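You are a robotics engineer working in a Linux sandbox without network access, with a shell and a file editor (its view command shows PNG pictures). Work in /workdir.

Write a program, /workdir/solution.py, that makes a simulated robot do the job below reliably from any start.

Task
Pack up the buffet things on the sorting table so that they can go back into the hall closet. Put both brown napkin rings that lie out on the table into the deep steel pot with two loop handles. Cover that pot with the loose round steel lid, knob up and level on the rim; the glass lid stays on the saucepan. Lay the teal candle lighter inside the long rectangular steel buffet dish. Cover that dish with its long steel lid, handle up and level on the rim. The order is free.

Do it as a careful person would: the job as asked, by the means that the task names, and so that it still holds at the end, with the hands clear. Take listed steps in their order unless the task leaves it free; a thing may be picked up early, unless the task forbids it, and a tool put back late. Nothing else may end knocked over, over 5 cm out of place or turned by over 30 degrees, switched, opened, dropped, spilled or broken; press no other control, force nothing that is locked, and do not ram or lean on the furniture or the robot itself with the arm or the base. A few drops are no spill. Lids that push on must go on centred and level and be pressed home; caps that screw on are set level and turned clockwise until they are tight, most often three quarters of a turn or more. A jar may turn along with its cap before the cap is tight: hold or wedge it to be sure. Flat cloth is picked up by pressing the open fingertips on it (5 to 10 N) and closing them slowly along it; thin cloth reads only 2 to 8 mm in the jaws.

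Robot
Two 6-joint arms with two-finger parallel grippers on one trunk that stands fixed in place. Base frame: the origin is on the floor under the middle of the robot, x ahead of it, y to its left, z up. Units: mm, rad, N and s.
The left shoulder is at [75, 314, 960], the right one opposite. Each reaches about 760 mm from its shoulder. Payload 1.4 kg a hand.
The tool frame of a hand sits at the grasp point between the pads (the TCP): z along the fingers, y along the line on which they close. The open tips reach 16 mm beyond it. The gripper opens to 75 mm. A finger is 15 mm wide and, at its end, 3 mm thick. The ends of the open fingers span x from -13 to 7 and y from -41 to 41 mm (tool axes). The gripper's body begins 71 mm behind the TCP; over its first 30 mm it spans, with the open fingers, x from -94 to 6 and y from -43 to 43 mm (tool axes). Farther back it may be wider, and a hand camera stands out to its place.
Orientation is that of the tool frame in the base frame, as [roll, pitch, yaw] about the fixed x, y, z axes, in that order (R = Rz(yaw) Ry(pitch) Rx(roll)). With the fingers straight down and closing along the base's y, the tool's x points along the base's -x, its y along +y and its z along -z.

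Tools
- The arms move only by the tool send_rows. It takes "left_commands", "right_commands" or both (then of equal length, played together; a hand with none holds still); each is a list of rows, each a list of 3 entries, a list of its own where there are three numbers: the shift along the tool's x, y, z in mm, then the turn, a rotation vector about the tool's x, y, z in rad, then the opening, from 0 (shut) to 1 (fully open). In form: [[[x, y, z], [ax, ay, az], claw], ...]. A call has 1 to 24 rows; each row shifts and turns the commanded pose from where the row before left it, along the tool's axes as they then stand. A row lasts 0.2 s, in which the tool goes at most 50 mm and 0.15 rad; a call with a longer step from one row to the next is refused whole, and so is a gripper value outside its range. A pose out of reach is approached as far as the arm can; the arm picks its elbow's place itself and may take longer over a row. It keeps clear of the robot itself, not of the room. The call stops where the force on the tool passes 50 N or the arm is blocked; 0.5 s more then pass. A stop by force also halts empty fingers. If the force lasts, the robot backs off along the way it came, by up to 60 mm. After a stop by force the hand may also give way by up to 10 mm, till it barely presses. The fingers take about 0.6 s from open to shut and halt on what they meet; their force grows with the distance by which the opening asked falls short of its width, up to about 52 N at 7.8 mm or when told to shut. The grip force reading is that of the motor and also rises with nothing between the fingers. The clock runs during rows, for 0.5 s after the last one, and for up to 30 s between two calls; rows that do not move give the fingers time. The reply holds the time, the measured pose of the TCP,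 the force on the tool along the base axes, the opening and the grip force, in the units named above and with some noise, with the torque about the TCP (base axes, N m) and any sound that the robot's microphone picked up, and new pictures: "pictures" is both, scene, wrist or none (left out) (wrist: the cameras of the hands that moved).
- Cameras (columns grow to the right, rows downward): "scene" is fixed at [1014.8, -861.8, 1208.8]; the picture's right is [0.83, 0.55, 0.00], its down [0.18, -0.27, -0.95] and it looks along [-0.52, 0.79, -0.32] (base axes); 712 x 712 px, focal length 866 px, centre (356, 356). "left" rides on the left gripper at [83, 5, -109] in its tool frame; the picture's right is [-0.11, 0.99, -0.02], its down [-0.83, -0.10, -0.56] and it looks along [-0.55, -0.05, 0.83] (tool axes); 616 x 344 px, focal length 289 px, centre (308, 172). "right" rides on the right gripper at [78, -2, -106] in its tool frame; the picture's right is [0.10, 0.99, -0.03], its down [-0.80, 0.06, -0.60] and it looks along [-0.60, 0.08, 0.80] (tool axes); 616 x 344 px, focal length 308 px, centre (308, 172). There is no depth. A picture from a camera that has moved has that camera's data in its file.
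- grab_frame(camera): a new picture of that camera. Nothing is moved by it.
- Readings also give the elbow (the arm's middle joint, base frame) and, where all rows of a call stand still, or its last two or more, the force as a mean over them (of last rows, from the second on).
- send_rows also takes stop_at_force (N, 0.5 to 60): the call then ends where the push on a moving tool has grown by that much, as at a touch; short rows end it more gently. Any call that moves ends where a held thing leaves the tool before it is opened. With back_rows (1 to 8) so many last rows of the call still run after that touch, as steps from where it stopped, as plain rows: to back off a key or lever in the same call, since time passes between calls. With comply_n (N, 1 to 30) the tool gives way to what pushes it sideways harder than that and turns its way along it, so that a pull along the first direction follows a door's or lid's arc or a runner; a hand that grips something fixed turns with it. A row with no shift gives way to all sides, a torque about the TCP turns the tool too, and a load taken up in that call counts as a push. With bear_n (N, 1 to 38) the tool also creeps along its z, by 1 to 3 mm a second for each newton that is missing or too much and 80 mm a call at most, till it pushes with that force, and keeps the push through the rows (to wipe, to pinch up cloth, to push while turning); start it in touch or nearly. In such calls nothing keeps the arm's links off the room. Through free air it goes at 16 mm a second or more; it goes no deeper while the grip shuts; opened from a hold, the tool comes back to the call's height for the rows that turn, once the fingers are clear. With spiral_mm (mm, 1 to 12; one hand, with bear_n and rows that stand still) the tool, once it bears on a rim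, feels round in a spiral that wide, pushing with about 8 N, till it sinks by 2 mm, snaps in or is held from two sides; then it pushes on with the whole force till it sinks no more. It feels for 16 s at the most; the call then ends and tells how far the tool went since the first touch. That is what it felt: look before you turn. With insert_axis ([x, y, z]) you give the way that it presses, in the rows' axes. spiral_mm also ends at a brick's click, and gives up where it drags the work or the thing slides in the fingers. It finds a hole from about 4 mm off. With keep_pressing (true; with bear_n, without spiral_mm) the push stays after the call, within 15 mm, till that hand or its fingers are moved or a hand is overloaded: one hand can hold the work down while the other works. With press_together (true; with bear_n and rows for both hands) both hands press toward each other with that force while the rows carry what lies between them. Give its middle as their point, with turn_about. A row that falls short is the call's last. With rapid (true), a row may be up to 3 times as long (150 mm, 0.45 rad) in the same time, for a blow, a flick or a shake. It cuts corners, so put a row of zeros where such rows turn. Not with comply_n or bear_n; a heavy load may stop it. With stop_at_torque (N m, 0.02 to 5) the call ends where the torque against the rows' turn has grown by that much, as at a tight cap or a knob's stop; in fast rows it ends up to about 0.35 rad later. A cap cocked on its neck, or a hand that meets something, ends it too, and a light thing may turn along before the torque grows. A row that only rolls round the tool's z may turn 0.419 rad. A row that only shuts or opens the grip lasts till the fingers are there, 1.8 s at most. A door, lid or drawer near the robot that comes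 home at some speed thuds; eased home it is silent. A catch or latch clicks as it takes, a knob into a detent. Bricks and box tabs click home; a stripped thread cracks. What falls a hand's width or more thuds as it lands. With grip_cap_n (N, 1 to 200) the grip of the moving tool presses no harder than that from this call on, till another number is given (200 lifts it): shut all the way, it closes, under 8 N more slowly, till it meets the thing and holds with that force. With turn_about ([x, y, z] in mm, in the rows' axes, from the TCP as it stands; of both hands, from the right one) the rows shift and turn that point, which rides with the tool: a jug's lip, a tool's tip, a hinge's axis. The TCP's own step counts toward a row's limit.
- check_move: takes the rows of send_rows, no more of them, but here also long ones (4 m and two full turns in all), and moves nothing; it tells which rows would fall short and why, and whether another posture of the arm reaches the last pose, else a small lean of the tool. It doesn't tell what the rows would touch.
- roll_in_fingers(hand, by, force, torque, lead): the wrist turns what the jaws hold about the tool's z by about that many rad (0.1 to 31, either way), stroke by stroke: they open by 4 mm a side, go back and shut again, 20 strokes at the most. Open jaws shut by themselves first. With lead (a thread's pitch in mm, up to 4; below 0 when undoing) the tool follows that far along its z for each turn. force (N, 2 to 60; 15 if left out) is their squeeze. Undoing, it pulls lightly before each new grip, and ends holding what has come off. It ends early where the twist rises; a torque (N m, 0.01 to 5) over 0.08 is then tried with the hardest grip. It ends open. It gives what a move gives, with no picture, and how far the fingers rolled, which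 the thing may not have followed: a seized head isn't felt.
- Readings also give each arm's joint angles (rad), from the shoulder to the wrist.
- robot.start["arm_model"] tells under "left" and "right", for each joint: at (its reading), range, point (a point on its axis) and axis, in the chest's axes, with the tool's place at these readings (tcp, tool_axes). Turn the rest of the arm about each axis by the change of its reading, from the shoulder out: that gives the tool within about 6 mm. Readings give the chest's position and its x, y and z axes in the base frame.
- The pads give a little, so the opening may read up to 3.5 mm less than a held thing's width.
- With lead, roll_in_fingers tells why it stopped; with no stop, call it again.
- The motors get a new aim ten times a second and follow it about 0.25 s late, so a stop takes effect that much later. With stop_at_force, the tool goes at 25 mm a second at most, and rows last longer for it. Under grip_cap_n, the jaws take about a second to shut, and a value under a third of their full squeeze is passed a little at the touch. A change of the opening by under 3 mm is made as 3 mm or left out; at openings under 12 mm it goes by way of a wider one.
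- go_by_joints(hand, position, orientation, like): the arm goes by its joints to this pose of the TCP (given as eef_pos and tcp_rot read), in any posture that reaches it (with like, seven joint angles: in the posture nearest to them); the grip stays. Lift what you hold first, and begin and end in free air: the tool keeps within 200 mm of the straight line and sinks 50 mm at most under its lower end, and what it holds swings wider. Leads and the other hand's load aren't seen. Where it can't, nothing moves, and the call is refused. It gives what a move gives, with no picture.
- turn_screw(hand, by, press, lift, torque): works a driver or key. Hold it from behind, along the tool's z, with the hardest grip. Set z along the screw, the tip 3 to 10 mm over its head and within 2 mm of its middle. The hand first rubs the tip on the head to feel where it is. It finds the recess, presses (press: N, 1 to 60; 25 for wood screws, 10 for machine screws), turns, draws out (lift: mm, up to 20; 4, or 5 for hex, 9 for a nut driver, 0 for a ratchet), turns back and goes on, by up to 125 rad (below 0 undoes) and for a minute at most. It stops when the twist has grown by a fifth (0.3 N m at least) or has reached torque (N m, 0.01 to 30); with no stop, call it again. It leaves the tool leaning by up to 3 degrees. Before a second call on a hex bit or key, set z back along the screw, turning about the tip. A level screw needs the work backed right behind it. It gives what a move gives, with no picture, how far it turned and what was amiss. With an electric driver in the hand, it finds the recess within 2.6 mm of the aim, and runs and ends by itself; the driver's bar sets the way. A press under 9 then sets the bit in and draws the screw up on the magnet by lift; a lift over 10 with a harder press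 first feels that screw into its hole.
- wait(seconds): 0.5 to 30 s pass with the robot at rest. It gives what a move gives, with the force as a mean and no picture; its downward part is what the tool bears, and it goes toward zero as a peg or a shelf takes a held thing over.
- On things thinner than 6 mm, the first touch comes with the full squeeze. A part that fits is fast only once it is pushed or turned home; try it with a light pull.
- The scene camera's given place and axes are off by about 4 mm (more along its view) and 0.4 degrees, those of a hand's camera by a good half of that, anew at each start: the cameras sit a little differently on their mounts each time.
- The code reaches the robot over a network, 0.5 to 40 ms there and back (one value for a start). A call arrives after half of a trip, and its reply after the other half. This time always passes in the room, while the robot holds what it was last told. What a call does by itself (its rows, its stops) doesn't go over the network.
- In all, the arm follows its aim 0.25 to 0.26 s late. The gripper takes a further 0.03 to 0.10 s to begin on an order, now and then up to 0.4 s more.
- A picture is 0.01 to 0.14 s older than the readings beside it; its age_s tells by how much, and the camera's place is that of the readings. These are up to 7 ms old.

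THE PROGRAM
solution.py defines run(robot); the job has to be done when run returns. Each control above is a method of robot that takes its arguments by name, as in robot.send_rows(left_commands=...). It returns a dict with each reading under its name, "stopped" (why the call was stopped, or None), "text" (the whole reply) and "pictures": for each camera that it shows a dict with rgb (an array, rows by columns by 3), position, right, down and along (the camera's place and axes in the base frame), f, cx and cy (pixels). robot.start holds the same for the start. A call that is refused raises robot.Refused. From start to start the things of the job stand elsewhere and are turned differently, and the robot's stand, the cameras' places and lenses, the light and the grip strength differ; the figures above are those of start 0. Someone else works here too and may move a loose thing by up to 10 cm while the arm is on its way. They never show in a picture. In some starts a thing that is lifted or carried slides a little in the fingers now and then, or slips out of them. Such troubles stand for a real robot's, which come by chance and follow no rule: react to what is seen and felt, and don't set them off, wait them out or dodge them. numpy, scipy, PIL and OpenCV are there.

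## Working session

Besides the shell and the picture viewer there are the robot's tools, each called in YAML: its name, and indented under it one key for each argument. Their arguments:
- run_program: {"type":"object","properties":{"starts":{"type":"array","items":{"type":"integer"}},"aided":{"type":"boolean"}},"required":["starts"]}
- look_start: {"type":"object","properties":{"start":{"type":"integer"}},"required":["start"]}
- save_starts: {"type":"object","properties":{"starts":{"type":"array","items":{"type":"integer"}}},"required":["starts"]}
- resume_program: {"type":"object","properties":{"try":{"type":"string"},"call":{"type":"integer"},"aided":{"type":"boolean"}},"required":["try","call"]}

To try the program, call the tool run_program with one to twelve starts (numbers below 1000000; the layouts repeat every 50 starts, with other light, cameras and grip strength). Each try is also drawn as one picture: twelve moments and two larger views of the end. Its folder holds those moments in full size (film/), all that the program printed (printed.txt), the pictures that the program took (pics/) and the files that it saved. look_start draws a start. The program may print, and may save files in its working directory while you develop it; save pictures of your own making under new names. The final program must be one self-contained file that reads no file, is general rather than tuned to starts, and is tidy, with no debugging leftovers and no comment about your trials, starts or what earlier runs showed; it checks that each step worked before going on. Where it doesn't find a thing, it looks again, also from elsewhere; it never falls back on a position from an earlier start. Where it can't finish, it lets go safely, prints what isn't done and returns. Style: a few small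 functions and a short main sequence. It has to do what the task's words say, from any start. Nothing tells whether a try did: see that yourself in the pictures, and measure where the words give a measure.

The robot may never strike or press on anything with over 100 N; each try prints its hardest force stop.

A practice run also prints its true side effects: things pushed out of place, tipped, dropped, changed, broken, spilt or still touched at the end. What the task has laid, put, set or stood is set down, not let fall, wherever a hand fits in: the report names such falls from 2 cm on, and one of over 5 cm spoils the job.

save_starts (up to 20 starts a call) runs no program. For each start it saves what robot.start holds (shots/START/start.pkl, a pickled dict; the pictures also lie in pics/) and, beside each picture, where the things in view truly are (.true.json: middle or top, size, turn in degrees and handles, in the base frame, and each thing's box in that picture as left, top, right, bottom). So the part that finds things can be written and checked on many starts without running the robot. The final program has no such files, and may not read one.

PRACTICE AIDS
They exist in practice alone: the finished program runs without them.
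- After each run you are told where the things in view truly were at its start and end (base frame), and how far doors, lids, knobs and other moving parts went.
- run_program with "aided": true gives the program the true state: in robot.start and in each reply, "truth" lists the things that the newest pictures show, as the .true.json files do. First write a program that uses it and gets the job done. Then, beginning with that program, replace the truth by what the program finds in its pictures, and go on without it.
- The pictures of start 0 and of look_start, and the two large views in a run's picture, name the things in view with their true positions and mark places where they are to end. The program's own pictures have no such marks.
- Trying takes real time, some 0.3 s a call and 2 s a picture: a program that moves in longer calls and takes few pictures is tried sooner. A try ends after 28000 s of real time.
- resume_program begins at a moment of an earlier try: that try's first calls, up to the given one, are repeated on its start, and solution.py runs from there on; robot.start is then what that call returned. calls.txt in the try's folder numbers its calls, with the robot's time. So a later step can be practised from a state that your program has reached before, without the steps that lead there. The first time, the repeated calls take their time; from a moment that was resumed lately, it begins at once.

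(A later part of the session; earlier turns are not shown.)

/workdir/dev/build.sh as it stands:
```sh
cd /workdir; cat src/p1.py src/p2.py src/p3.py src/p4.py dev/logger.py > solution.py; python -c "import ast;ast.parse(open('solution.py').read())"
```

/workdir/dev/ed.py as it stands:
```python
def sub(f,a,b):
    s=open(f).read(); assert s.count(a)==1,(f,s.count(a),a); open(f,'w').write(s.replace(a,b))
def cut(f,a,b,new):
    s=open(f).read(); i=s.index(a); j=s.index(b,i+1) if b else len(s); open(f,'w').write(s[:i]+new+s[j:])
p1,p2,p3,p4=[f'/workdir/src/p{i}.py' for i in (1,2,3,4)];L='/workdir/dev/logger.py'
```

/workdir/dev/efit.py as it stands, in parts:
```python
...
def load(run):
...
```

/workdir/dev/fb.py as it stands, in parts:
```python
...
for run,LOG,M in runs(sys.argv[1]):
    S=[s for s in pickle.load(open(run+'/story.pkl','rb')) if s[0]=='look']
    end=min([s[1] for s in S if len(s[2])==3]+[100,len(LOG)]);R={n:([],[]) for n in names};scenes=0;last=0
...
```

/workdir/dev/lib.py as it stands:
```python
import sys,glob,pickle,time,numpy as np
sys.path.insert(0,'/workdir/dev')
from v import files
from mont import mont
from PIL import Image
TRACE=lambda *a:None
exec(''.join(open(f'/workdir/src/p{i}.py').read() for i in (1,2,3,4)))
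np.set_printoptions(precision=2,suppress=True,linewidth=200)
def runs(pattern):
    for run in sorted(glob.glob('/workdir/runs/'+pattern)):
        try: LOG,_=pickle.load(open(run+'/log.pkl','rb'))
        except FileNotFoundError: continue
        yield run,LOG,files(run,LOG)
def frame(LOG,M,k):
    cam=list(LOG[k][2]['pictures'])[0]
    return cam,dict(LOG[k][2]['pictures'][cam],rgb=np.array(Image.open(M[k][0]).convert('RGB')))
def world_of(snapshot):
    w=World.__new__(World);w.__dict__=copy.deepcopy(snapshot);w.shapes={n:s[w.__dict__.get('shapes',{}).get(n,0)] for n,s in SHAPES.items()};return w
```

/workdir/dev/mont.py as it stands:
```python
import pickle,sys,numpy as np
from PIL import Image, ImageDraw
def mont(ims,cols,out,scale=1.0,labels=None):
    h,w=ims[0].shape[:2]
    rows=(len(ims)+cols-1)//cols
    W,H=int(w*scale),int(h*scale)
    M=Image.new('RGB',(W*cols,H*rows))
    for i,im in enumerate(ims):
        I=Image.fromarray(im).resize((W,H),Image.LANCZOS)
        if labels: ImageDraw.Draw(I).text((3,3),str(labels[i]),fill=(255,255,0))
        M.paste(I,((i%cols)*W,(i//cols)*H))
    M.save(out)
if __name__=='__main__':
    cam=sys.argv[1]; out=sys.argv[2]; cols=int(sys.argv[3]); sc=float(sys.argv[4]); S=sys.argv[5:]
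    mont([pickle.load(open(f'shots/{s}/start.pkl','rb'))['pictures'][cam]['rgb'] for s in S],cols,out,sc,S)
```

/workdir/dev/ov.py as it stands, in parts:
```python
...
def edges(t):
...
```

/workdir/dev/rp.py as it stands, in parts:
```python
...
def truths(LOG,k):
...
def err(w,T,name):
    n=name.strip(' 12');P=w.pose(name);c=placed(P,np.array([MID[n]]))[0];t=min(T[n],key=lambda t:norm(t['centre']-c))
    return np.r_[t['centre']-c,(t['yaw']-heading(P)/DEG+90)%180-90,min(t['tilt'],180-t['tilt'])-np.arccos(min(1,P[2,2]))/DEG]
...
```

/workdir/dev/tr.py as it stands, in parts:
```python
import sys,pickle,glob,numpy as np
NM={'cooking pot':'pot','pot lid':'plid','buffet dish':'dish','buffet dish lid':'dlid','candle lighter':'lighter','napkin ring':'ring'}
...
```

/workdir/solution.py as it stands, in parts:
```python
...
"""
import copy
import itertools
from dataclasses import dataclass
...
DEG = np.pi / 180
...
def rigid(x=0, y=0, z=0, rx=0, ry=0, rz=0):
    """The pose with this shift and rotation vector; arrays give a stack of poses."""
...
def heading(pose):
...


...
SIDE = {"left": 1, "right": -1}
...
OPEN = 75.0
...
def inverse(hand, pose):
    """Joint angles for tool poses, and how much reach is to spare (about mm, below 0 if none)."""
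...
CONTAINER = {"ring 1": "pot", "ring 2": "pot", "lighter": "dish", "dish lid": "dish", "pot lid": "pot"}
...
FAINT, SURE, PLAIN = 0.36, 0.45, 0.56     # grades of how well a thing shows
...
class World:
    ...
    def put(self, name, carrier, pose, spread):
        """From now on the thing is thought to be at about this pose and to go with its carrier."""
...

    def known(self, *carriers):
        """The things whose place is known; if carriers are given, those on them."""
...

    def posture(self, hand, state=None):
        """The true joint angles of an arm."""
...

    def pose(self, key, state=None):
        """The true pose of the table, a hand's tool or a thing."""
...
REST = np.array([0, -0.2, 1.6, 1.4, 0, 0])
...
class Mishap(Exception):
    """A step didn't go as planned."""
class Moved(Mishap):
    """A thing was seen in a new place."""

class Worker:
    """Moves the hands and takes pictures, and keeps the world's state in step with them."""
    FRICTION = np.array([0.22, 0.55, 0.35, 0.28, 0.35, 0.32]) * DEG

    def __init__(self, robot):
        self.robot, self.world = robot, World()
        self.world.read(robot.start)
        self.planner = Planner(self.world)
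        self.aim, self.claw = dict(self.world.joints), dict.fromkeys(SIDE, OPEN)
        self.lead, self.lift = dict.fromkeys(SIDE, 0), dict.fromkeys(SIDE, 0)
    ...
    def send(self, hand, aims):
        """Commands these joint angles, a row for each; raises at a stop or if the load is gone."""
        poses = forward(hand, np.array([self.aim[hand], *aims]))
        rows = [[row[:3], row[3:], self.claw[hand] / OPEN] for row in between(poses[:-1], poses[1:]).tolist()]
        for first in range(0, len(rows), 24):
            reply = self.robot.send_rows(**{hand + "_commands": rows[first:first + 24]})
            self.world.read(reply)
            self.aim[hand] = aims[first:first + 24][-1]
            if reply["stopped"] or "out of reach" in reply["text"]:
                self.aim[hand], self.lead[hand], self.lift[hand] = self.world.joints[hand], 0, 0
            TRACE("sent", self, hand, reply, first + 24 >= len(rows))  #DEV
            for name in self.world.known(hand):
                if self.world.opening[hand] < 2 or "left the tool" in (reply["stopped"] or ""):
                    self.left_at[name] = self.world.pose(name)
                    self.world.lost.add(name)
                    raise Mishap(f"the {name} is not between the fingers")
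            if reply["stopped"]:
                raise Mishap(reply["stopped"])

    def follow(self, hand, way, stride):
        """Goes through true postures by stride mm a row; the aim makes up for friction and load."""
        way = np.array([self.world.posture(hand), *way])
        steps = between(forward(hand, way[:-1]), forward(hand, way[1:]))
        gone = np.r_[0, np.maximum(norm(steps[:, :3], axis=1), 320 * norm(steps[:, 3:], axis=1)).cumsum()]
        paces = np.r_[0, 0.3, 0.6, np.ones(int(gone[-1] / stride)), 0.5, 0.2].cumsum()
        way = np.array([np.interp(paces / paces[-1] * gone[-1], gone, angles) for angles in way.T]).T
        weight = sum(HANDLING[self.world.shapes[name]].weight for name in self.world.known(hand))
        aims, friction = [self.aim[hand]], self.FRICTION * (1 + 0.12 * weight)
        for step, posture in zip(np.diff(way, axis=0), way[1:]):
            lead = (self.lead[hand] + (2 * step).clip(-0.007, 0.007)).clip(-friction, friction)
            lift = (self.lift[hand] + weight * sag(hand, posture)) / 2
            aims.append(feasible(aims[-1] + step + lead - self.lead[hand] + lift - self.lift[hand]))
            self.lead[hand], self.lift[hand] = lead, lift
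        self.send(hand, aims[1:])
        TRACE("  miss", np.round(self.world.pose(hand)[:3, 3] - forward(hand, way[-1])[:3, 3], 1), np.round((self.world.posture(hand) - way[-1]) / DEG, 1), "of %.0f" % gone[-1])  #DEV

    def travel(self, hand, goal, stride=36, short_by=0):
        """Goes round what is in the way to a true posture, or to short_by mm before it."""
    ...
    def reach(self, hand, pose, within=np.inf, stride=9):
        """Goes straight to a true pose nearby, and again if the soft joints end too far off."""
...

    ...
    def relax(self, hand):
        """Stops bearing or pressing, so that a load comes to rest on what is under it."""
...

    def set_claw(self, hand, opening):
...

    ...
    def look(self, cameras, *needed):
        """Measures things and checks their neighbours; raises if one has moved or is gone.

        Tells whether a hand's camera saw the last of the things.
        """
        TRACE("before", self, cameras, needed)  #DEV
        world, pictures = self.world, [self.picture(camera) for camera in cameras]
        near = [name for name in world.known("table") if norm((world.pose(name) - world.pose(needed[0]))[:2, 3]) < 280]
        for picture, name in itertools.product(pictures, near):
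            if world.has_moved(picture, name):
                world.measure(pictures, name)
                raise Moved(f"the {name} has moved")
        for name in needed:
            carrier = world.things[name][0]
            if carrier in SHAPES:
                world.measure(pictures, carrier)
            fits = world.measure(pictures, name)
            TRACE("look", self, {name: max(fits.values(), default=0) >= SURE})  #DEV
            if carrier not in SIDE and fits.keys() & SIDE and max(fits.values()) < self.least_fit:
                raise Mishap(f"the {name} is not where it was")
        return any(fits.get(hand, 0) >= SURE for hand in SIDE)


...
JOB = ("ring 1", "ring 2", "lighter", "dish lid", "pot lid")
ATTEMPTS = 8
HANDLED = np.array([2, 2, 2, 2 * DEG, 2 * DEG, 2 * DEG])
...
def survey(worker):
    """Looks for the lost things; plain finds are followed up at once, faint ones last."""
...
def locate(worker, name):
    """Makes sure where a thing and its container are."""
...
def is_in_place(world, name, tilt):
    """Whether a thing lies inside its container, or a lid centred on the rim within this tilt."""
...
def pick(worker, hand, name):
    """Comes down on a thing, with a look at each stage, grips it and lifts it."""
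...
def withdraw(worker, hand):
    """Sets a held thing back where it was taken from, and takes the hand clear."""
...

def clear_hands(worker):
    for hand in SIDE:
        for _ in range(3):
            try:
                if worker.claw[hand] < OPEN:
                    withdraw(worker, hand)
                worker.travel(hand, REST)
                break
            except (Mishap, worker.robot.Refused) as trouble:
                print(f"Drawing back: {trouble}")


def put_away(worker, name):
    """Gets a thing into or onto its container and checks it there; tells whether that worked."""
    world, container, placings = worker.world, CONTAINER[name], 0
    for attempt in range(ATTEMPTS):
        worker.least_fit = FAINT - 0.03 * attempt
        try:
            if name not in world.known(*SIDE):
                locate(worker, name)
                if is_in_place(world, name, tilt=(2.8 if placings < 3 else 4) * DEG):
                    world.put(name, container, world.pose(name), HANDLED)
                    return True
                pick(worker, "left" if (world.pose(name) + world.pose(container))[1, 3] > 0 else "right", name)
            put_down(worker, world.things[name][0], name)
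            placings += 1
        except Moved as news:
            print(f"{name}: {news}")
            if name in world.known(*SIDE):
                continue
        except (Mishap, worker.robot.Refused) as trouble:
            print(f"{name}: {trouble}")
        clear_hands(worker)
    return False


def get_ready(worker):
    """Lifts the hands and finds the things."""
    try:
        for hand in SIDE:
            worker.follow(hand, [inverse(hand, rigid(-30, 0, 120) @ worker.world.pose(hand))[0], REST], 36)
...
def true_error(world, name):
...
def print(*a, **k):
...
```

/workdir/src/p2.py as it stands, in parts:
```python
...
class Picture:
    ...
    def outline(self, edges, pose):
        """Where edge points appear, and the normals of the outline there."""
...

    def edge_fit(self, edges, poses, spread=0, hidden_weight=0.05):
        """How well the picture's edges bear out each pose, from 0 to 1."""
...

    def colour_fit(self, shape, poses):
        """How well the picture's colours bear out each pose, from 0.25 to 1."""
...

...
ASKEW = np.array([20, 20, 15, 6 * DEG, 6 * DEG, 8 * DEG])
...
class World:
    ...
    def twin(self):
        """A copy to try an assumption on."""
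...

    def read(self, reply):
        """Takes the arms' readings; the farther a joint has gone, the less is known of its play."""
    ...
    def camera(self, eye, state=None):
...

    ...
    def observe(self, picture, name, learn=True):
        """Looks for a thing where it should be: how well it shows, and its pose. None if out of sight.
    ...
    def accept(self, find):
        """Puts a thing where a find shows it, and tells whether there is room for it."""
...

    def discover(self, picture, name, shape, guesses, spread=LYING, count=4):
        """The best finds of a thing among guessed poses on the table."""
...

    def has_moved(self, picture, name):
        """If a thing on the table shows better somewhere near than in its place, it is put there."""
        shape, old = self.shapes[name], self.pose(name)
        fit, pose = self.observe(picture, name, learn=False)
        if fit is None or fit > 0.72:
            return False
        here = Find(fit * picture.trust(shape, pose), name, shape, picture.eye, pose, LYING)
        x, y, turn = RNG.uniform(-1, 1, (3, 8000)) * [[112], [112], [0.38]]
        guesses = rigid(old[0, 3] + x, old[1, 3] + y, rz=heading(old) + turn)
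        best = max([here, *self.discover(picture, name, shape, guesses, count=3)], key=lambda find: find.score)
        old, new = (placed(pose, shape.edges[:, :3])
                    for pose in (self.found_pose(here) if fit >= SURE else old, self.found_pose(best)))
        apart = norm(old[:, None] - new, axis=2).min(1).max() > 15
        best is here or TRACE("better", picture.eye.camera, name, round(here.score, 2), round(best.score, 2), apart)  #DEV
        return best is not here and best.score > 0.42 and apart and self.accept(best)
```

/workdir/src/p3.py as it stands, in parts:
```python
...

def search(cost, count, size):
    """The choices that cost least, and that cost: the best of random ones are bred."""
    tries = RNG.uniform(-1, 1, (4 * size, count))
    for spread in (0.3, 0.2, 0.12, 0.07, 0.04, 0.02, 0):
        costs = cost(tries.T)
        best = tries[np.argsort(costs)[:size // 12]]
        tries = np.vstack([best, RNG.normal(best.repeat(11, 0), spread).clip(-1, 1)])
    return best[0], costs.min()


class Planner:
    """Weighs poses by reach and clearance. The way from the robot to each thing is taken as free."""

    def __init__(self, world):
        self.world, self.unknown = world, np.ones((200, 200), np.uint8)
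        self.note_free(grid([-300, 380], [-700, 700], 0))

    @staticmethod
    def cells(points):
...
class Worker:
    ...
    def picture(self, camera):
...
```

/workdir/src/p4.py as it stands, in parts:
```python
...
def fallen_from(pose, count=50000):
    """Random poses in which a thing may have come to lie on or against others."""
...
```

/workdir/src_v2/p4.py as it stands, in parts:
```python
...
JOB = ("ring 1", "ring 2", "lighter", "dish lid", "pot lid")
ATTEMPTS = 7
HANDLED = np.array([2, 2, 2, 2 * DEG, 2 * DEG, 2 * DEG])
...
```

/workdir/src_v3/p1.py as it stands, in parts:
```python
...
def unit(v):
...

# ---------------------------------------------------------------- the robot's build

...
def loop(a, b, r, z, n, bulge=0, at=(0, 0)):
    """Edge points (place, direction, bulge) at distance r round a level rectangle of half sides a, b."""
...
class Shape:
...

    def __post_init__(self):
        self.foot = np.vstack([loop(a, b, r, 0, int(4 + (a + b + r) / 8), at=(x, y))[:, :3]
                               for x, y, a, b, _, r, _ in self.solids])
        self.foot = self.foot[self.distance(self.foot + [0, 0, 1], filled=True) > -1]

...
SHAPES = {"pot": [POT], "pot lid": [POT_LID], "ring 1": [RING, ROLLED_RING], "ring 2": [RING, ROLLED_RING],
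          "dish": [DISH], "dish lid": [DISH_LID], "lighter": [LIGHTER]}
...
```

```bash
cd /workdir && cat > /tmp/e6.py <<'E'
import sys; sys.path.insert(0,'/workdir/dev')
from ed import *
sub(p1,'import copy\n','import contextlib\nimport copy\n')
sub(p3,'''class Worker:
''','''@contextlib.contextmanager
def reporting(step):
    """Prints what goes wrong in a step instead of ending the program."""
    try:
        yield
    except (Mishap, np.linalg.LinAlgError) as trouble:
        print(f"{step}: {trouble}")


class Worker:
''')
sub(p3,'''            reply = self.robot.send_rows(**{hand + "_commands": rows[first:first + 24]})
''','''            try:
                reply = self.robot.send_rows(**{hand + "_commands": rows[first:first + 24]})
            except self.robot.Refused as refusal:
                raise Mishap(refusal) from refusal
''')
sub(p3,'''        way = np.array([self.world.posture(hand), *way])
''','''        start = self.world.posture(hand)
        way = np.vstack([start] + [np.linspace(a, b, 9)[1:] for a, b in zip([start, *way], way)])
''')
cut(p4,'def clear_hands(',None,'''def clear_hands(worker):
    for hand in SIDE:
        for _ in range(3):
            with reporting("Drawing back"):
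                if worker.claw[hand] < OPEN:
                    withdraw(worker, hand)
                worker.travel(hand, REST)
                break


def carry(worker, name):
    """Takes a thing to its container; once it is held, a neighbour that moves only changes the way."""
    world = worker.world
    hand = "left" if (world.pose(name) + world.pose(CONTAINER[name]))[1, 3] > 0 else "right"
    with contextlib.suppress(Moved):
        pick(worker, hand, name)
    for _ in range(4):
        with contextlib.suppress(Moved):
            if name in world.known(hand):
                put_down(worker, hand, name)


def put_away(worker, name):
    """Gets a thing into or onto its container and checks it there; tells whether that worked."""
    world = worker.world
    for attempt in range(ATTEMPTS + 1):
        worker.least_fit = FAINT - 0.03 * attempt
        with reporting(name):
            locate(worker, name)
            if is_in_place(world, name, tilt=(2.9 if attempt < 3 else 4) * DEG):
                world.put(name, CONTAINER[name], world.pose(name), HANDLED)
                return True
            if attempt < ATTEMPTS:
                carry(worker, name)
        clear_hands(worker)
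    return False


def get_ready(worker):
    """Lifts the hands and finds the things."""
    for hand in SIDE:
        with reporting("Lifting a hand"):
            worker.follow(hand, [inverse(hand, rigid(-30, 0, 120) @ worker.world.pose(hand))[0], REST], 36)
    while worker.world.lost and worker.surveys < 3:
        with reporting("Looking round"):
            survey(worker)


def run(robot):
    worker = Worker(robot)
    get_ready(worker)
    undone = [name for name in JOB if not put_away(worker, name)]
    undone += [name for name in JOB[-2:] if name not in undone and not put_away(worker, name)]
    clear_hands(worker)
    print("Not done: " + ", ".join(undone) if undone else "All packed.")
''')
sub(p4,'ATTEMPTS = 8','ATTEMPTS = 7')
sub(p3,'''                raise Moved(f"the {name} has moved")''','''                print("moved", name, true_error(world, name))  #DEV
                raise Moved(f"the {name} has moved")''')
sub('/workdir/dev/lib.py','TRACE=lambda *a:None','TRACE=true_error=lambda *a:None')
E
python /tmp/e6.py && sh dev/build.sh && cat > dev/offtarget.py <<'E'

# ---- practice only: the first set-down of each lid and of the lighter is off target
_put_down, DONE = put_down, set()
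def put_down(worker, hand, name):
    if name in DONE or 'ring' in name: return _put_down(worker, hand, name)
    DONE.add(name); w = worker.world; c = w.pose(CONTAINER[name]); r = np.random.default_rng(int(c[0, 3] * 10))
    at = {'pot lid': rigid(r.uniform(-15, 15), r.uniform(25, 70), 128), 'dish lid': rigid(r.uniform(-15, 15), -r.uniform(40, 125), 67),
          'lighter': rigid(0, -r.uniform(40, 70), 67)}[name]
    yaw = heading(w.pose(name)) if name != 'dish lid' else heading(c) + np.pi * (np.cos(heading(c) - heading(w.pose(name))) < 0) + r.uniform(-.2, .2)
    goal = rigid(*c[:3, 3]) @ at @ rigid(rz=yaw) @ (rigid(rz=.8) @ rigid(-10) if name == 'lighter' else np.eye(4))
    tool = goal @ inv(w.pose(name)) @ w.pose(hand)
    worker.travel(hand, inverse(hand, rigid(z=25) @ tool)[0], stride=25); worker.reach(hand, tool)
    worker.relax(hand); worker.left_at[name] = rigid(z=20) @ w.pose(name); w.lost.add(name)
    worker.set_claw(hand, w.opening[hand] + 30)
    raise Mishap('set down off target')
E
cat dev/offtarget.py >> solution.py
```

```text
(no output)
```

run_program:
  starts: [52,53,68,100]
  aided: true

```text
start 52: the program ran to its end; ended at 1159 s after 599 calls; force stops 0; side effects: none; picture: runs/014_start52/film.png
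truly, at the start (base frame, mm): napkin ring middle [521.0, 232.0, 818.0], turned 51.0 degrees; napkin ring middle [592.0, 255.0, 818.0], turned 91.0 degrees; pot lid middle [592.0, 421.0, 830.0], turned 94.0 degrees; cooking pot middle [531.0, 108.0, 865.0], turned -2.0 degrees; candle lighter middle [532.0, -227.0, 814.0], turned 162.0 degrees; buffet dish lid middle [509.0, -457.0, 842.0], turned 74.0 degrees; buffet dish middle [524.0, -90.0, 836.0], turned -5.0 degrees; lighter safety catch middle [559.0, -250.0, 826.0], slid to 0.0 (shut 0.0, open 8.0); lighter trigger middle [569.0, -231.0, 814.0], slid to -0.0 (shut 0.0, open 8.0); battery middle [737.0, 271.0, 815.0], turned -95.0 degrees; battery middle [734.0, 243.0, 815.0], turned -95.0 degrees; battery middle [732.0, 216.0, 815.0], turned -95.0 degrees; small tray middle [733.0, 228.0, 810.0], turned -95.0 degrees; battery middle [730.0, 189.0, 815.0], turned -95.0 degrees; medicine bottle middle [754.0, -377.0, 872.0], turned -151.0 degrees; lid middle [754.0, -377.0, 933.0], turned -151.0 degrees
truly, at the end (base frame, mm): pot lid middle [531.0, 107.0, 952.0], turned 86.0 degrees; cooking pot middle [531.0, 108.0, 865.0], turned -2.0 degrees; candle lighter middle [542.0, -88.0, 826.0], turned -167.0 degrees; buffet dish top [524.0, -90.0, 807.0], turned -5.0 degrees; buffet dish lid middle [544.0, -250.0, 875.0], turned 5.0 degrees; buffet dish middle [524.0, -90.0, 836.0], turned -5.0 degrees; lighter trigger middle [580.0, -87.0, 823.0], slid to -0.0 (shut 0.0, open 8.0)
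truly, parts that move: lighter safety catch slides from 0 (shut) to 8 (open) mm: 0 at the start, 0 to 0 on the way, 0 at the end; lighter trigger slides from 0 (shut) to 8 (open) mm: -0 at the start, -0 to -0 on the way, -0 at the end; battery tester button slides from 0 (shut) to 8 (open) mm: -0 at the start, -0 to -0 on the way, -0 at the end; flashlight switch slides from 0 (shut) to 12 (open) mm: 0 at the start, 0 to 0 on the way, 0 at the end; meter pointer turns from 0 (shut) to 70 (open) degrees: 0 at the start, 0 to 0 on the way, 0 at the end; kitchen scale tare button slides from 0 (shut) to 2 (open) mm: -0 at the start, -0 to -0 on the way, -0 at the end; spray bottle trigger turns from 0 (shut) to 20 (open) degrees: -0 at the start, -0 to -0 on the way, -0 at the end
[138] moved dish lid  true-est [-1.1 -1.6 -2.9] yaw 0.3 tilt 0/0.0
[170] lighter: set down off target
[264] dish lid: set down off target
[311] dish lid: the dish lid can't be found
[351] dish lid: the dish lid can't be found
[378] dish lid: the dish lid can't be found
[398] dish lid: the dish lid can't be found
[434] dish lid: the dish lid can't be found
[456] dish lid: the dish lid can't be found
[498] dish lid: the dish lid can't be found
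[528] pot lid: set down off target
[599] Not done: dish lid
[599] cpu 240 mem 517

start 53: the program ran to its end; ended at 968 s after 504 calls; force stops 0; side effects: none; picture: runs/014_start53/film.png
truly, at the start (base frame, mm): napkin ring middle [495.0, 283.0, 816.0], turned 56.0 degrees; napkin ring middle [589.0, 295.0, 816.0], turned 117.0 degrees; pot lid middle [501.0, 456.0, 828.0], turned 44.0 degrees; cooking pot middle [561.0, 140.0, 863.0], turned 10.0 degrees; candle lighter middle [573.0, -201.0, 812.0], turned 0.0 degrees; buffet dish lid middle [572.0, -420.0, 841.0], turned 100.0 degrees; buffet dish middle [572.0, -47.0, 835.0], turned 2.0 degrees; sticky label middle [551.0, -670.0, 805.0], turned -88.0 degrees; kitchen scale tare button middle [738.0, -571.0, 821.0], slid to -0.0 (shut 0.0, open 2.0); label board middle [552.0, -717.0, 804.0], turned -88.0 degrees
truly, at the end (base frame, mm): pot lid middle [565.0, 144.0, 949.0], turned 24.0 degrees; cooking pot middle [565.0, 144.0, 863.0], turned 9.0 degrees; buffet dish lid middle [569.0, -46.0, 906.0], turned -178.0 degrees; buffet dish middle [572.0, -47.0, 835.0], turned 2.0 degrees
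truly, parts that move: kitchen scale tare button slides from 0 (shut) to 2 (open) mm: -0 at the start, -0 to -0 on the way, -0 at the end; battery tester button slides from 0 (shut) to 8 (open) mm: -0 at the start, -0 to -0 on the way, -0 at the end; lighter safety catch slides from 0 (shut) to 8 (open) mm: 0 at the start, 0 to 0 on the way, 0 at the end; lighter trigger slides from 0 (shut) to 8 (open) mm: -0 at the start, -0 to -0 on the way, -0 at the end; flashlight switch slides from 0 (shut) to 12 (open) mm: 0 at the start, 0 to 0 on the way, 0 at the end; meter pointer turns from 0 (shut) to 70 (open) degrees: 0 at the start, 0 to 0 on the way, 0 at the end; table lamp switch slides from 0 (shut) to 14 (open) mm: 0 at the start, 0 to 0 on the way, 0 at the end
[150] lighter: set down off target
[193] dish lid: set down off target
[224] dish lid: the dish lid can't be found
[259] dish lid: the dish lid can't be found
[287] dish lid: the dish lid can't be found
[310] moved dish lid  true-est [  3.9 145.7  63.5] yaw 1.2 tilt 0/0.0
[319] moved dish lid  true-est [  4.2 145.9  63.5] yaw 2.7 tilt 0/0.0
[340] moved dish lid  true-est [  4.  145.4  63.5] yaw 0.8 tilt 0/0.0
[347] dish lid: the dish lid can't be found
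[446] pot lid: set down off target
[504] All packed.
[504] cpu 194 mem 456

start 68: the program ran to its end; ended at 763 s after 442 calls; force stops 0; side effects: none; picture: runs/014_start68/film.png
truly, at the start (base frame, mm): napkin ring middle [496.0, 183.0, 815.0], turned -19.0 degrees; napkin ring middle [677.0, 204.0, 815.0], turned -13.0 degrees; pot lid middle [566.0, 392.0, 826.0], turned -55.0 degrees; cooking pot middle [571.0, 53.0, 861.0], turned -13.0 degrees; candle lighter middle [619.0, -285.0, 810.0], turned 7.0 degrees; buffet dish lid middle [561.0, -435.0, 838.0], turned -11.0 degrees; buffet dish middle [586.0, -129.0, 832.0], turned -1.0 degrees; lighter safety catch middle [585.0, -276.0, 822.0], slid to 0.0 (shut 0.0, open 8.0); lighter trigger middle [584.0, -297.0, 810.0], slid to -0.0 (shut 0.0, open 8.0); box of gauze pads middle [476.0, -631.0, 852.0], turned -19.0 degrees; forty-five watt bulb middle [838.0, -220.0, 826.0], turned 177.0 degrees
truly, at the end (base frame, mm): pot lid middle [571.0, 54.0, 947.0], turned -77.0 degrees; cooking pot middle [571.0, 54.0, 861.0], turned -14.0 degrees; buffet dish lid middle [585.0, -130.0, 903.0], turned -1.0 degrees; buffet dish middle [586.0, -129.0, 832.0], turned -1.0 degrees; box of gauze pads middle [476.0, -631.0, 852.0], turned -19.0 degrees
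truly, parts that move: lighter safety catch slides from 0 (shut) to 8 (open) mm: 0 at the start, 0 to 0 on the way, 0 at the end; lighter trigger slides from 0 (shut) to 8 (open) mm: -0 at the start, -0 to -0 on the way, -0 at the end; battery tester button slides from 0 (shut) to 8 (open) mm: -0 at the start, -0 to -0 on the way, -0 at the end; meter pointer turns from 0 (shut) to 70 (open) degrees: 0 at the start, 0 to 0 on the way, 0 at the end; kitchen scale tare button slides from 0 (shut) to 2 (open) mm: -0 at the start, -0 to -0 on the way, -0 at the end; twenty-five watt bulb carton lid turns from 0 (shut) to 160 (open) degrees: 0.8 at the start, 0.8 to 0.8 on the way, 0.8 at the end; flashlight switch slides from 0 (shut) to 12 (open) mm: 0 at the start, 0 to 0 on the way, 0 at the end
[159] lighter: set down off target
[190] moved pot  true-est [ 4.1  5.4 -0.4] yaw 32.0 tilt 0/0.0
[194] moved pot  true-est [ 4.2  5.7 -0.4] yaw 2.4 tilt 0/0.0
[237] dish lid: set down off target
[258] moved pot  true-est [ 4.9  6.3 -0.8] yaw -8.7 tilt 0/0.0
[331] pot lid: set down off target
[442] All packed.
[442] cpu 163 mem 464

start 100: the program ran to its end; ended at 1034 s after 566 calls; force stops 0; side effects: buffet dish was pushed out of place; buffet dish hangs over the edge; picture: runs/014_start100/film.png
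truly, at the start (base frame, mm): napkin ring middle [576.0, 296.0, 810.0], turned 83.0 degrees; napkin ring middle [659.0, 303.0, 810.0], turned 1.0 degrees; pot lid middle [552.0, 515.0, 823.0], turned 128.0 degrees; cooking pot middle [555.0, 147.0, 858.0], turned 6.0 degrees; candle lighter middle [600.0, -219.0, 807.0], turned -172.0 degrees; buffet dish lid middle [596.0, -387.0, 835.0], turned -166.0 degrees; buffet dish middle [604.0, -58.0, 829.0], turned 4.0 degrees; lighter safety catch middle [635.0, -228.0, 819.0], slid to 0.0 (shut 0.0, open 8.0); lighter trigger middle [636.0, -206.0, 806.0], slid to -0.0 (shut 0.0, open 8.0); medicine bottle middle [645.0, -566.0, 865.0], turned -89.0 degrees; lid middle [645.0, -566.0, 926.0], turned -89.0 degrees; sticky label middle [608.0, -682.0, 800.0], turned -86.0 degrees
truly, at the end (base frame, mm): pot lid middle [557.0, 147.0, 943.0], turned 94.0 degrees; cooking pot middle [557.0, 147.0, 858.0], turned 6.0 degrees; buffet dish lid middle [528.0, -82.0, 900.0], turned 178.0 degrees; buffet dish middle [530.0, -81.0, 829.0], turned -1.0 degrees
truly, parts that move: lighter safety catch slides from 0 (shut) to 8 (open) mm: 0 at the start, 0 to 0 on the way, 0 at the end; lighter trigger slides from 0 (shut) to 8 (open) mm: -0 at the start, -0 to -0 on the way, -0 at the end; battery tester button slides from 0 (shut) to 8 (open) mm: -0 at the start, -0 to -0 on the way, -0 at the end; flashlight switch slides from 0 (shut) to 12 (open) mm: 0 at the start, 0 to 0 on the way, 0 at the end; twenty-five watt bulb carton lid turns from 0 (shut) to 160 (open) degrees: 0.8 at the start, 0.8 to 0.8 on the way, 0.8 at the end; hundred watt bulb carton lid turns from 0 (shut) to 160 (open) degrees: 0.8 at the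 start, 0.8 to 0.8 on the way, 0.8 at the end; spray bottle trigger turns from 0 (shut) to 20 (open) degrees: -0 at the start, -0 to -0 on the way, -0 at the end
[14] moved ring 1  true-est [10.7  1.2  2.9] yaw 84.7 tilt 180/0.0
[17] moved ring 1  true-est [11.   1.7  2.7] yaw 5.9 tilt 0/0.0
[113] moved pot  true-est [ 7.4 -4.  -0.9] yaw 87.8 tilt 0/0.0
[117] moved pot  true-est [ 7.9 -5.1 -1.5] yaw -2.0 tilt 0/0.0
[169] lighter: set down off target
[197] lighter: the lighter is not between the fingers
[227] lighter: the lighter is not between the fingers
[255] moved dish  true-est [ 3.9 -8.  -1.7] yaw -0.3 tilt 0/0.0
[258] lighter: the lighter can't be found
[286] lighter: the lighter can't be found
[317] lighter: the lighter can't be found
[392] moved dish lid  true-est [  0.7 -10.2  -2.1] yaw -0.5 tilt 0/0.0
[427] dish lid: set down off target
[438] moved dish  true-est [ 1.  -7.6 -1.5] yaw -0.3 tilt 0/0.0
[508] pot lid: set down off target
[566] All packed.
[566] cpu 200 mem 491
```

```bash
cd /workdir && for s in 52 53 68 100; do python dev/tr.py "014_start$s" dlid lighter plid dish | python -c "
import sys
for l in sys.stdin:
    w=l.split()
    print(w[0],*[x for x in w[1:] if (lambda k,n:any(a-2<=k<=a+(95 if n in('lighter','dish') and $s==100 else 22) for a in {'52':(170,264,528),'53':(150,193,446),'68':(159,237,331),'100':(169,427,508)}['$s']))(int(x.split(':')[0]),w[0])][:14])
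"; grep "find" runs/014_start$s/trace.txt | awk -F'[[ ]' '$2>140' | cut -c1-80 | head -9; done
```

```text
014_start52
plid 526:535,166,956/94/1 527:533,166,953/94/1 528:532,167,952/94/0
lighter 168:470,-162,881/-151/2 169:469,-162,880/-151/2 170:473,-146,873/-149/45 171:480,-151,852/-134/90 172:453,-114,841/-155/131
dlid 262:530,-193,910/-15/1 263:532,-192,907/-15/0 264:534,-199,893/-13/25 265:534,-199,892/-13/25 266:544,-250,875/5/25
dish
[193 360s] find lighter right 0.44 [524.09 -73.   806.7 ] False False
[286 526s] find dish lid left 0.41 [675.28 669.11 805.83] False False
[290 535s] find dish lid scene 0.39 [ 487.02 -258.69  805.83] False False
[300 552s] find dish lid left 0.36 [814.34 454.7  805.83] False False
[329 626s] find dish lid right 0.46 [ 558.87 -275.8   805.83] False False
[339 641s] find dish lid right 0.43 [ 749.62 -672.51  805.83] False False
[348 653s] find dish lid right 0.37 [ 688.61 -738.08  805.83] False False
[369 696s] find dish lid scene 0.39 [ 486.21 -259.24  805.83] False False
[417 805s] find dish lid right 0.39 [ 503.77 -181.68  885.43] True False
014_start53
plid 444:548,166,955/44/5 445:547,166,955/43/5 446:548,165,950/43/0
lighter 148:584,-83,885/46/4 149:586,-82,886/46/5 150:588,-68,853/43/27 151:604,-62,850/39/27 152:585,-47,816/24/0
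dlid 191:579,-130,907/-172/0 192:579,-130,906/-172/0
dish
[158 295s] find lighter right 0.78 [524.45 -57.18 804.18] False False
[215 407s] find dish lid scene 0.49 [ 575.12 -275.11  803.98] False False
[246 475s] find dish lid scene 0.42 [ 573.73 -276.02  803.98] False False
[255 485s] find dish lid left 0.41 [677.21 718.89 803.99] False False
[277 541s] find dish lid scene 0.46 [ 575.22 -275.54  803.99] False False
[307 607s] find dish lid right 0.45 [ 603.29 -293.25  852.74] True False
[316 620s] find dish lid right 0.43 [ 638.3  -307.35  846.08] True False
[325 634s] find dish lid scene 0.43 [ 574.39 -275.62  804.  ] False False
[336 656s] find dish lid right 0.43 [ 683.54 -318.25  804.  ] False False
014_start68
plid 329:548,105,948/-55/0
lighter 157:606,-165,881/53/4 158:604,-166,882/53/4 159:603,-162,873/54/2
dlid 235:576,-201,903/4/0
dish
[166 302s] find lighter right 0.67 [ 538.55 -196.24  888.13] True False
[243 422s] find dish lid right 0.66 [ 566.68 -209.4   866.41] True False
[354 617s] find pot lid left 0.45 [544.86  98.88 924.75] True False
014_start100
plid 506:573,215,945/128/1 507:574,215,945/128/1 508:574,215,945/128/0
lighter 167:559,-130,872/-126/1 168:557,-131,872/-126/2 169:565,-119,842/-115/90 171:565,-118,841/-115/90 186:560,-117,839/-120/101 187:559,-117,839/-120/102 188:558,-116,839/-121/103 189:556,-114,839/-119/104 191:556,-114,839/-119/105 192:556,-114,839/-118/105 193:555,-113,839/-117/105 197:543,-97,838/-116/106 198:543,-96,838/-116/106 200:535,-96,838/-116/106
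dlid 425:523,-188,903/173/2 426:521,-188,903/173/2 427:521,-196,898/173/13 429:489,-307,835/-176/0
dish 186:608,-61,829/5/0 197:599,-48,829/3/0 199:598,-48,829/3/0 200:591,-48,829/3/0 202:561,-95,829/7/0 216:565,-89,829/8/0 219:565,-84,829/7/0 220:565,-83,829/7/0 222:565,-79,829/7/0 227:541,-61,829/5/0 231:540,-61,829/5/0 232:526,-98,829/2/0 429:530,-81,829/-1/0
[176 308s] find lighter right 0.65 [557.26 -63.93 855.21] True False
[206 366s] find lighter right 0.73 [529.28 -85.9  812.26] True False
[251 461s] find lighter left 0.45 [733.6  162.78 798.43] False False
[276 516s] find lighter left 0.41 [773.76 357.13 798.27] False False
[307 580s] find lighter right 0.51 [511.15 -51.14 776.49] True False
[337 650s] find lighter right 0.51 [484.02 -72.25 824.17] True False
[434 819s] find dish lid scene 0.56 [ 489.16 -298.03  798.07] False False
[515 949s] find pot lid left 0.6 [568.43 224.28 921.25] True False
```

```bash
cd /workdir && awk '$4=="grab_frame" && $1>193 && $1<232{printf "%s ", $1}' runs/014_start53/calls.txt; echo; awk '$4=="grab_frame" && $1>264 && $1<320{printf "%s ", $1}' runs/014_start52/calls.txt; echo; awk -F'[[ ]' '$2>=176 && $2<=203' runs/014_start100/trace.txt | grep "transfer\|route\|LOOK\|placed" | cut -c1-120; python - <<'E'
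import sys,pickle,subprocess
a=[]
for s,k0 in((53,193),(53,224),(53,259),(52,264),(52,311),(52,351)):
    LOG,_=pickle.load(open(f'runs/014_start{s}/log.pkl','rb'));a+=[f'014_start{s}',str(next(k for k in range(k0+1,999) if LOG[k][0]=='grab_frame'))]
print(a);subprocess.run(['python','dev/v.py',*a,'014_start100','179','183','194'])
E
```

```text
199 200 203 205 208 211 213 215 217 218 220 221 223 224 227 228 231 
270 271 274 277 279 282 284 286 289 290 293 294 296 297 299 300 303 304 306 307 310 311 314 315 318 
[176 308s] route right 0.4
[180 316s] LOOK lighter True  true-est [ 21.9 -13.8  -4.7] yaw 1.3 tilt 90/51.4
[180 316s] placed lighter [17.8  2.1 36.7] tilt 51.4 yaw 59.0
[180 316s] transfer lighter 406.2
[180 316s] route left 0.3
[181 322s] route right 22.6
[185 327s] LOOK lighter True  true-est [ 23.1 -13.6  -5. ] yaw 1.6 tilt 90/51.8
[185 327s] route right 20.1
[188 333s] LOOK lighter False  true-est [ 21.3 -15.9  -7. ] yaw -4.4 tilt 103/51.8
[196 345s] LOOK lighter False  true-est [14.9 -9.9 -7. ] yaw -0.4 tilt 105/51.8
[197 348s] route left 0.3
[201 356s] route right 0.8
[203 361s] route right 0.1
['014_start53', '199', '014_start53', '227', '014_start53', '262', '014_start52', '270', '014_start52', '314', '014_start52', '354']
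```

View /workdir/dev/m1.png

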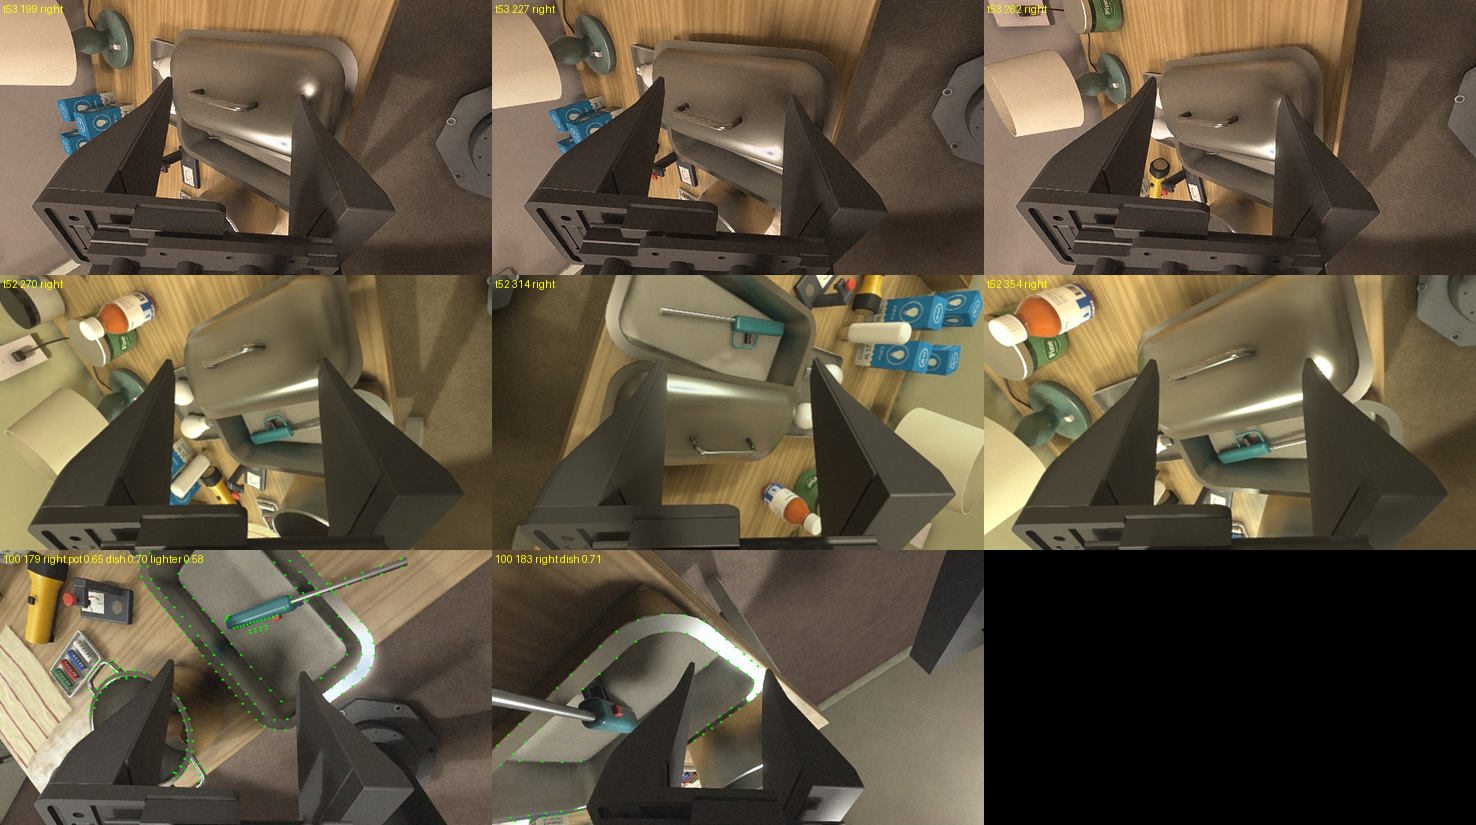

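```bash
cd /workdir/dev && cat > t10.py <<'E'
from lib import *
C=[]
for run,LOG,M in runs('01[01]_start*'):
    S=[s for s in pickle.load(open(run+'/story.pkl','rb')) if s[0]=='look' and s[3]==('dish lid',)]
    for _,k,cams,needed,snap in S[:3]+S[-1:]:
      for i in ([0] if k!=S[1][1] else [0,1]):
        w=world_of(snap);P=w.picture(*frame(LOG,M,k+i));f,pose=w.observe(P,'dish lid',learn=False)
        if f is None or f<.52: continue
        Q=P.half if pose[2,3]<200 else P
        Q.edges=(Q.edges[0].astype(np.float16),);Q.half=Q.colours=None
        C.append((Q,pose))
print(len(C))
def support(e,sel):
    t=n=0
    for Q,pose in C:
        cam=inv(pose)[:3,3];ray=unit(cam-e[:,:3]);out=np.stack([e[:,4],-e[:,3]],1);el=np.arctan2(ray[:,2],(ray[:,:2]*out).sum(1))/DEG
        m=(el>sel[0])&(el<sel[1])
        if m.any():
            c=Q.clear[Q.cells(Q.outline(e[m],pose)[0])].sum();t+=c*Q.edge_fit(e[m],pose,0,1e-6);n+=c
    return t/max(n,1)
print('by view angle (0 = from outside, 90 = above, 180 = across the dome)')
A=[(a,a+15) for a in range(15,180,15)]
for r,z in((45.5,1),(33,2.5),(32,2),(31,2)): print(r,z,*['%d:%.2f'%(a[0],support(loop(117,42.7,r,z,100),a)) for a in A])
best=[]
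for b in(15,25,35,45):
    S=[(support(loop(117-40,42.7-40,40+r,z,100,bulge=s*b),(135,178)),s*b,r,z) for s in(1,-1) for r in np.arange(22,40,2)-b for z in np.arange(36,50,2)-b]
    print(np.array(sorted(S)[-3:]).ravel())
E
OMP_NUM_THREADS=1 python t10.py
```

```text
58
by view angle (0 = from outside, 90 = above, 180 = across the dome)
45.5 1 15:0.39 30:0.62 45:0.79 60:0.69 75:0.85 90:0.88 105:0.87 120:0.82 135:0.37 150:0.15 165:0.25
33 2.5 15:0.39 30:0.48 45:0.57 60:0.38 75:0.68 90:0.66 105:0.56 120:0.36 135:0.08 150:0.15 165:0.38
32 2 15:0.39 30:0.51 45:0.61 60:0.25 75:0.62 90:0.60 105:0.47 120:0.34 135:0.08 150:0.16 165:0.44
31 2 15:0.42 30:0.48 45:0.55 60:0.23 75:0.49 90:0.47 105:0.48 120:0.35 135:0.08 150:0.17 165:0.46
[ 0.53 15.    9.   21.    0.55 15.   11.   21.    0.55 15.   13.   21.  ]
[ 0.55 25.    5.   13.    0.55 25.    7.   11.    0.56 25.    9.   11.  ]
[ 0.54 35.    3.    1.    0.54 35.    3.    3.    0.55 35.    1.    3.  ]
[  0.5   45.   -11.    -5.     0.5   45.    -9.    -3.     0.53  45.    -7.    -5.  ]
```

```bash
cd /workdir/dev && cat > ab.py <<'E'
"""askew benchmark"""
from lib import *
from rp import truths,err
CASES=[(53,193,'dish lid',[199,227,262]),(52,264,'dish lid',[270,314,354,381,401]),(68,237,'dish lid',[243]),(68,331,'pot lid',[337,354]),(100,508,'pot lid',[515]),(52,528,'pot lid',[534]),(53,446,'pot lid',[452]),(68,159,'lighter',[166]),(100,169,'lighter',[176])]
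for s,k0,name,ks in CASES:
  for run,LOG,M in runs('014_start%d'%s):
    S=[x for x in pickle.load(open(run+'/story.pkl','rb')) if x[0]=='look' and x[1]<k0][-1]
    w=world_of(S[4]);w.read(LOG[k0-1][2]);left=inv(w.pose('table'))@rigid(z=20)@w.pose(name);w.lost.add(name)
    for k in ks:
        k=next(j for j in range(k,999) if LOG[j][0]=='grab_frame');w.read(LOG[k-1][2]);P=w.picture(*frame(LOG,M,k));T=truths(LOG,k);out=[];t0=time.process_time()
        for rep in range(3):
            F=w.discover(P,name,SHAPES[name][0],fallen_from(left),ASKEW,8) if 'discover_askew' not in vars(World) else w.discover_askew(P,name,left)
            if not F: out.append('-');continue
            f=max(F,key=lambda f:f.score);t=w.twin();t.accept(f);e=err(t,T,name);out.append('%.2f(%.0f/%.0f)'%(f.score,norm(e[:3]),e[4]))
        print(s,k,name,*out,'%.1fs'%((time.process_time()-t0)/3))
E
OMP_NUM_THREADS=1 python ab.py
```

```text
53 199 dish lid - - - 0.8s
53 227 dish lid - - - 0.8s
53 262 dish lid - - - 0.9s
52 270 dish lid - - - 0.7s
52 314 dish lid - - - 0.8s
52 354 dish lid 0.43(183/-28) - - 0.8s
52 381 dish lid - - - 0.8s
52 401 dish lid 0.37(92/19) - 0.46(3/1) 1.0s
68 243 dish lid 0.66(13/-0) 0.66(13/-0) 0.66(13/-0) 0.4s
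68 339 pot lid 0.46(7/-0) 0.45(7/-0) 0.45(7/-0) 0.7s
68 354 pot lid - - - 0.0s
100 515 pot lid 0.61(11/-0) 0.60(11/-0) 0.61(11/-0) 0.5s
52 534 pot lid - - - 0.2s
53 452 pot lid 0.62(5/-1) 0.62(5/-1) 0.64(6/-1) 0.7s
68 166 lighter 0.66(26/-3) 0.65(14/-11) 0.65(20/-7) 0.6s
100 176 lighter 0.64(25/62) 0.73(40/49) 0.72(25/50) 0.5s
```

```bash
cd /workdir/dev && cat > /tmp/e7.py <<'E'
from ed import *
s=open(p3).read();i=s.index('def search(');j=s.index('class Planner');fn=s[i:j];open(p3,'w').write(s[:i]+s[j:])
sub(p1,'''# ---------------------------------------------------------------- the robot's build''',fn+'''# ---------------------------------------------------------------- the robot's build''')
sub(p1,'"""The choices that cost least, and that cost: the best of random ones are bred."""','"""The choices from -1 to 1 that cost least, and that cost: the best of random ones are bred."""')
sub(p2,'''    def has_moved(self''','''    def discover_askew(self, picture, name, start):
        """The best finds of a thing that fell from this pose over the table, onto or against others."""
        shape, view = self.shapes[name], inv(self.camera(picture.eye)) @ self.pose("table")

        def poses(u):
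            x, y, rx, ry, turn = u[1:] * abs(u[1:]) * [[170], [170], [0.9], [0.9], [0.8]]
            place = start[:3, 3:] + [x, y, start[2, 3] * (u[0] - 1) / 2]
            return rigid(*place, rx, ry) @ rigid(rz=heading(start) + turn)

        def cost(u):
            seeming = view @ poses(u)
            fits = [picture.half.edge_fit(edges, seeming, 1, 0.3) for edges in (shape.edges[::2], shape.handles)]
            return -fits[0] * fits[1] * picture.colour_fit(shape, seeming)

        return [find for _ in range(10)
                for find in self.discover(picture, name, shape, poses(search(cost, 6, 1200)[0][:, None]), ASKEW)]

    def has_moved(self''')
sub(p1,'''    def __post_init__(self):
''','''    def __post_init__(self):
        self.handles = self.edges[self.edges[:, 6] > 0]
''')
E
PYTHONPATH=. python /tmp/e7.py; OMP_NUM_THREADS=1 python ab.py
```

```text
53 199 dish lid - - - 1.8s
53 227 dish lid - - - 1.7s
53 262 dish lid - - - 1.5s
52 270 dish lid - - - 1.5s
52 314 dish lid - - - 1.5s
52 354 dish lid - - - 1.6s
52 381 dish lid - - - 1.6s
52 401 dish lid 0.38(91/18) 0.39(91/21) 0.38(93/19) 1.8s
68 243 dish lid 0.66(13/-0) 0.66(13/-0) 0.66(13/-0) 1.8s
68 339 pot lid 0.46(7/-0) 0.46(7/-0) 0.46(7/-0) 1.2s
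68 354 pot lid - - - 0.6s
100 515 pot lid 0.43(188/-51) 0.42(146/-40) 0.56(11/-0) 1.1s
52 534 pot lid - - - 0.8s
53 452 pot lid 0.63(5/-1) 0.62(5/-1) 0.61(5/-1) 1.3s
68 166 lighter 0.68(23/-5) 0.69(126/-51) 0.68(18/-7) 1.1s
100 176 lighter - 0.73(27/50) - 1.3s
```

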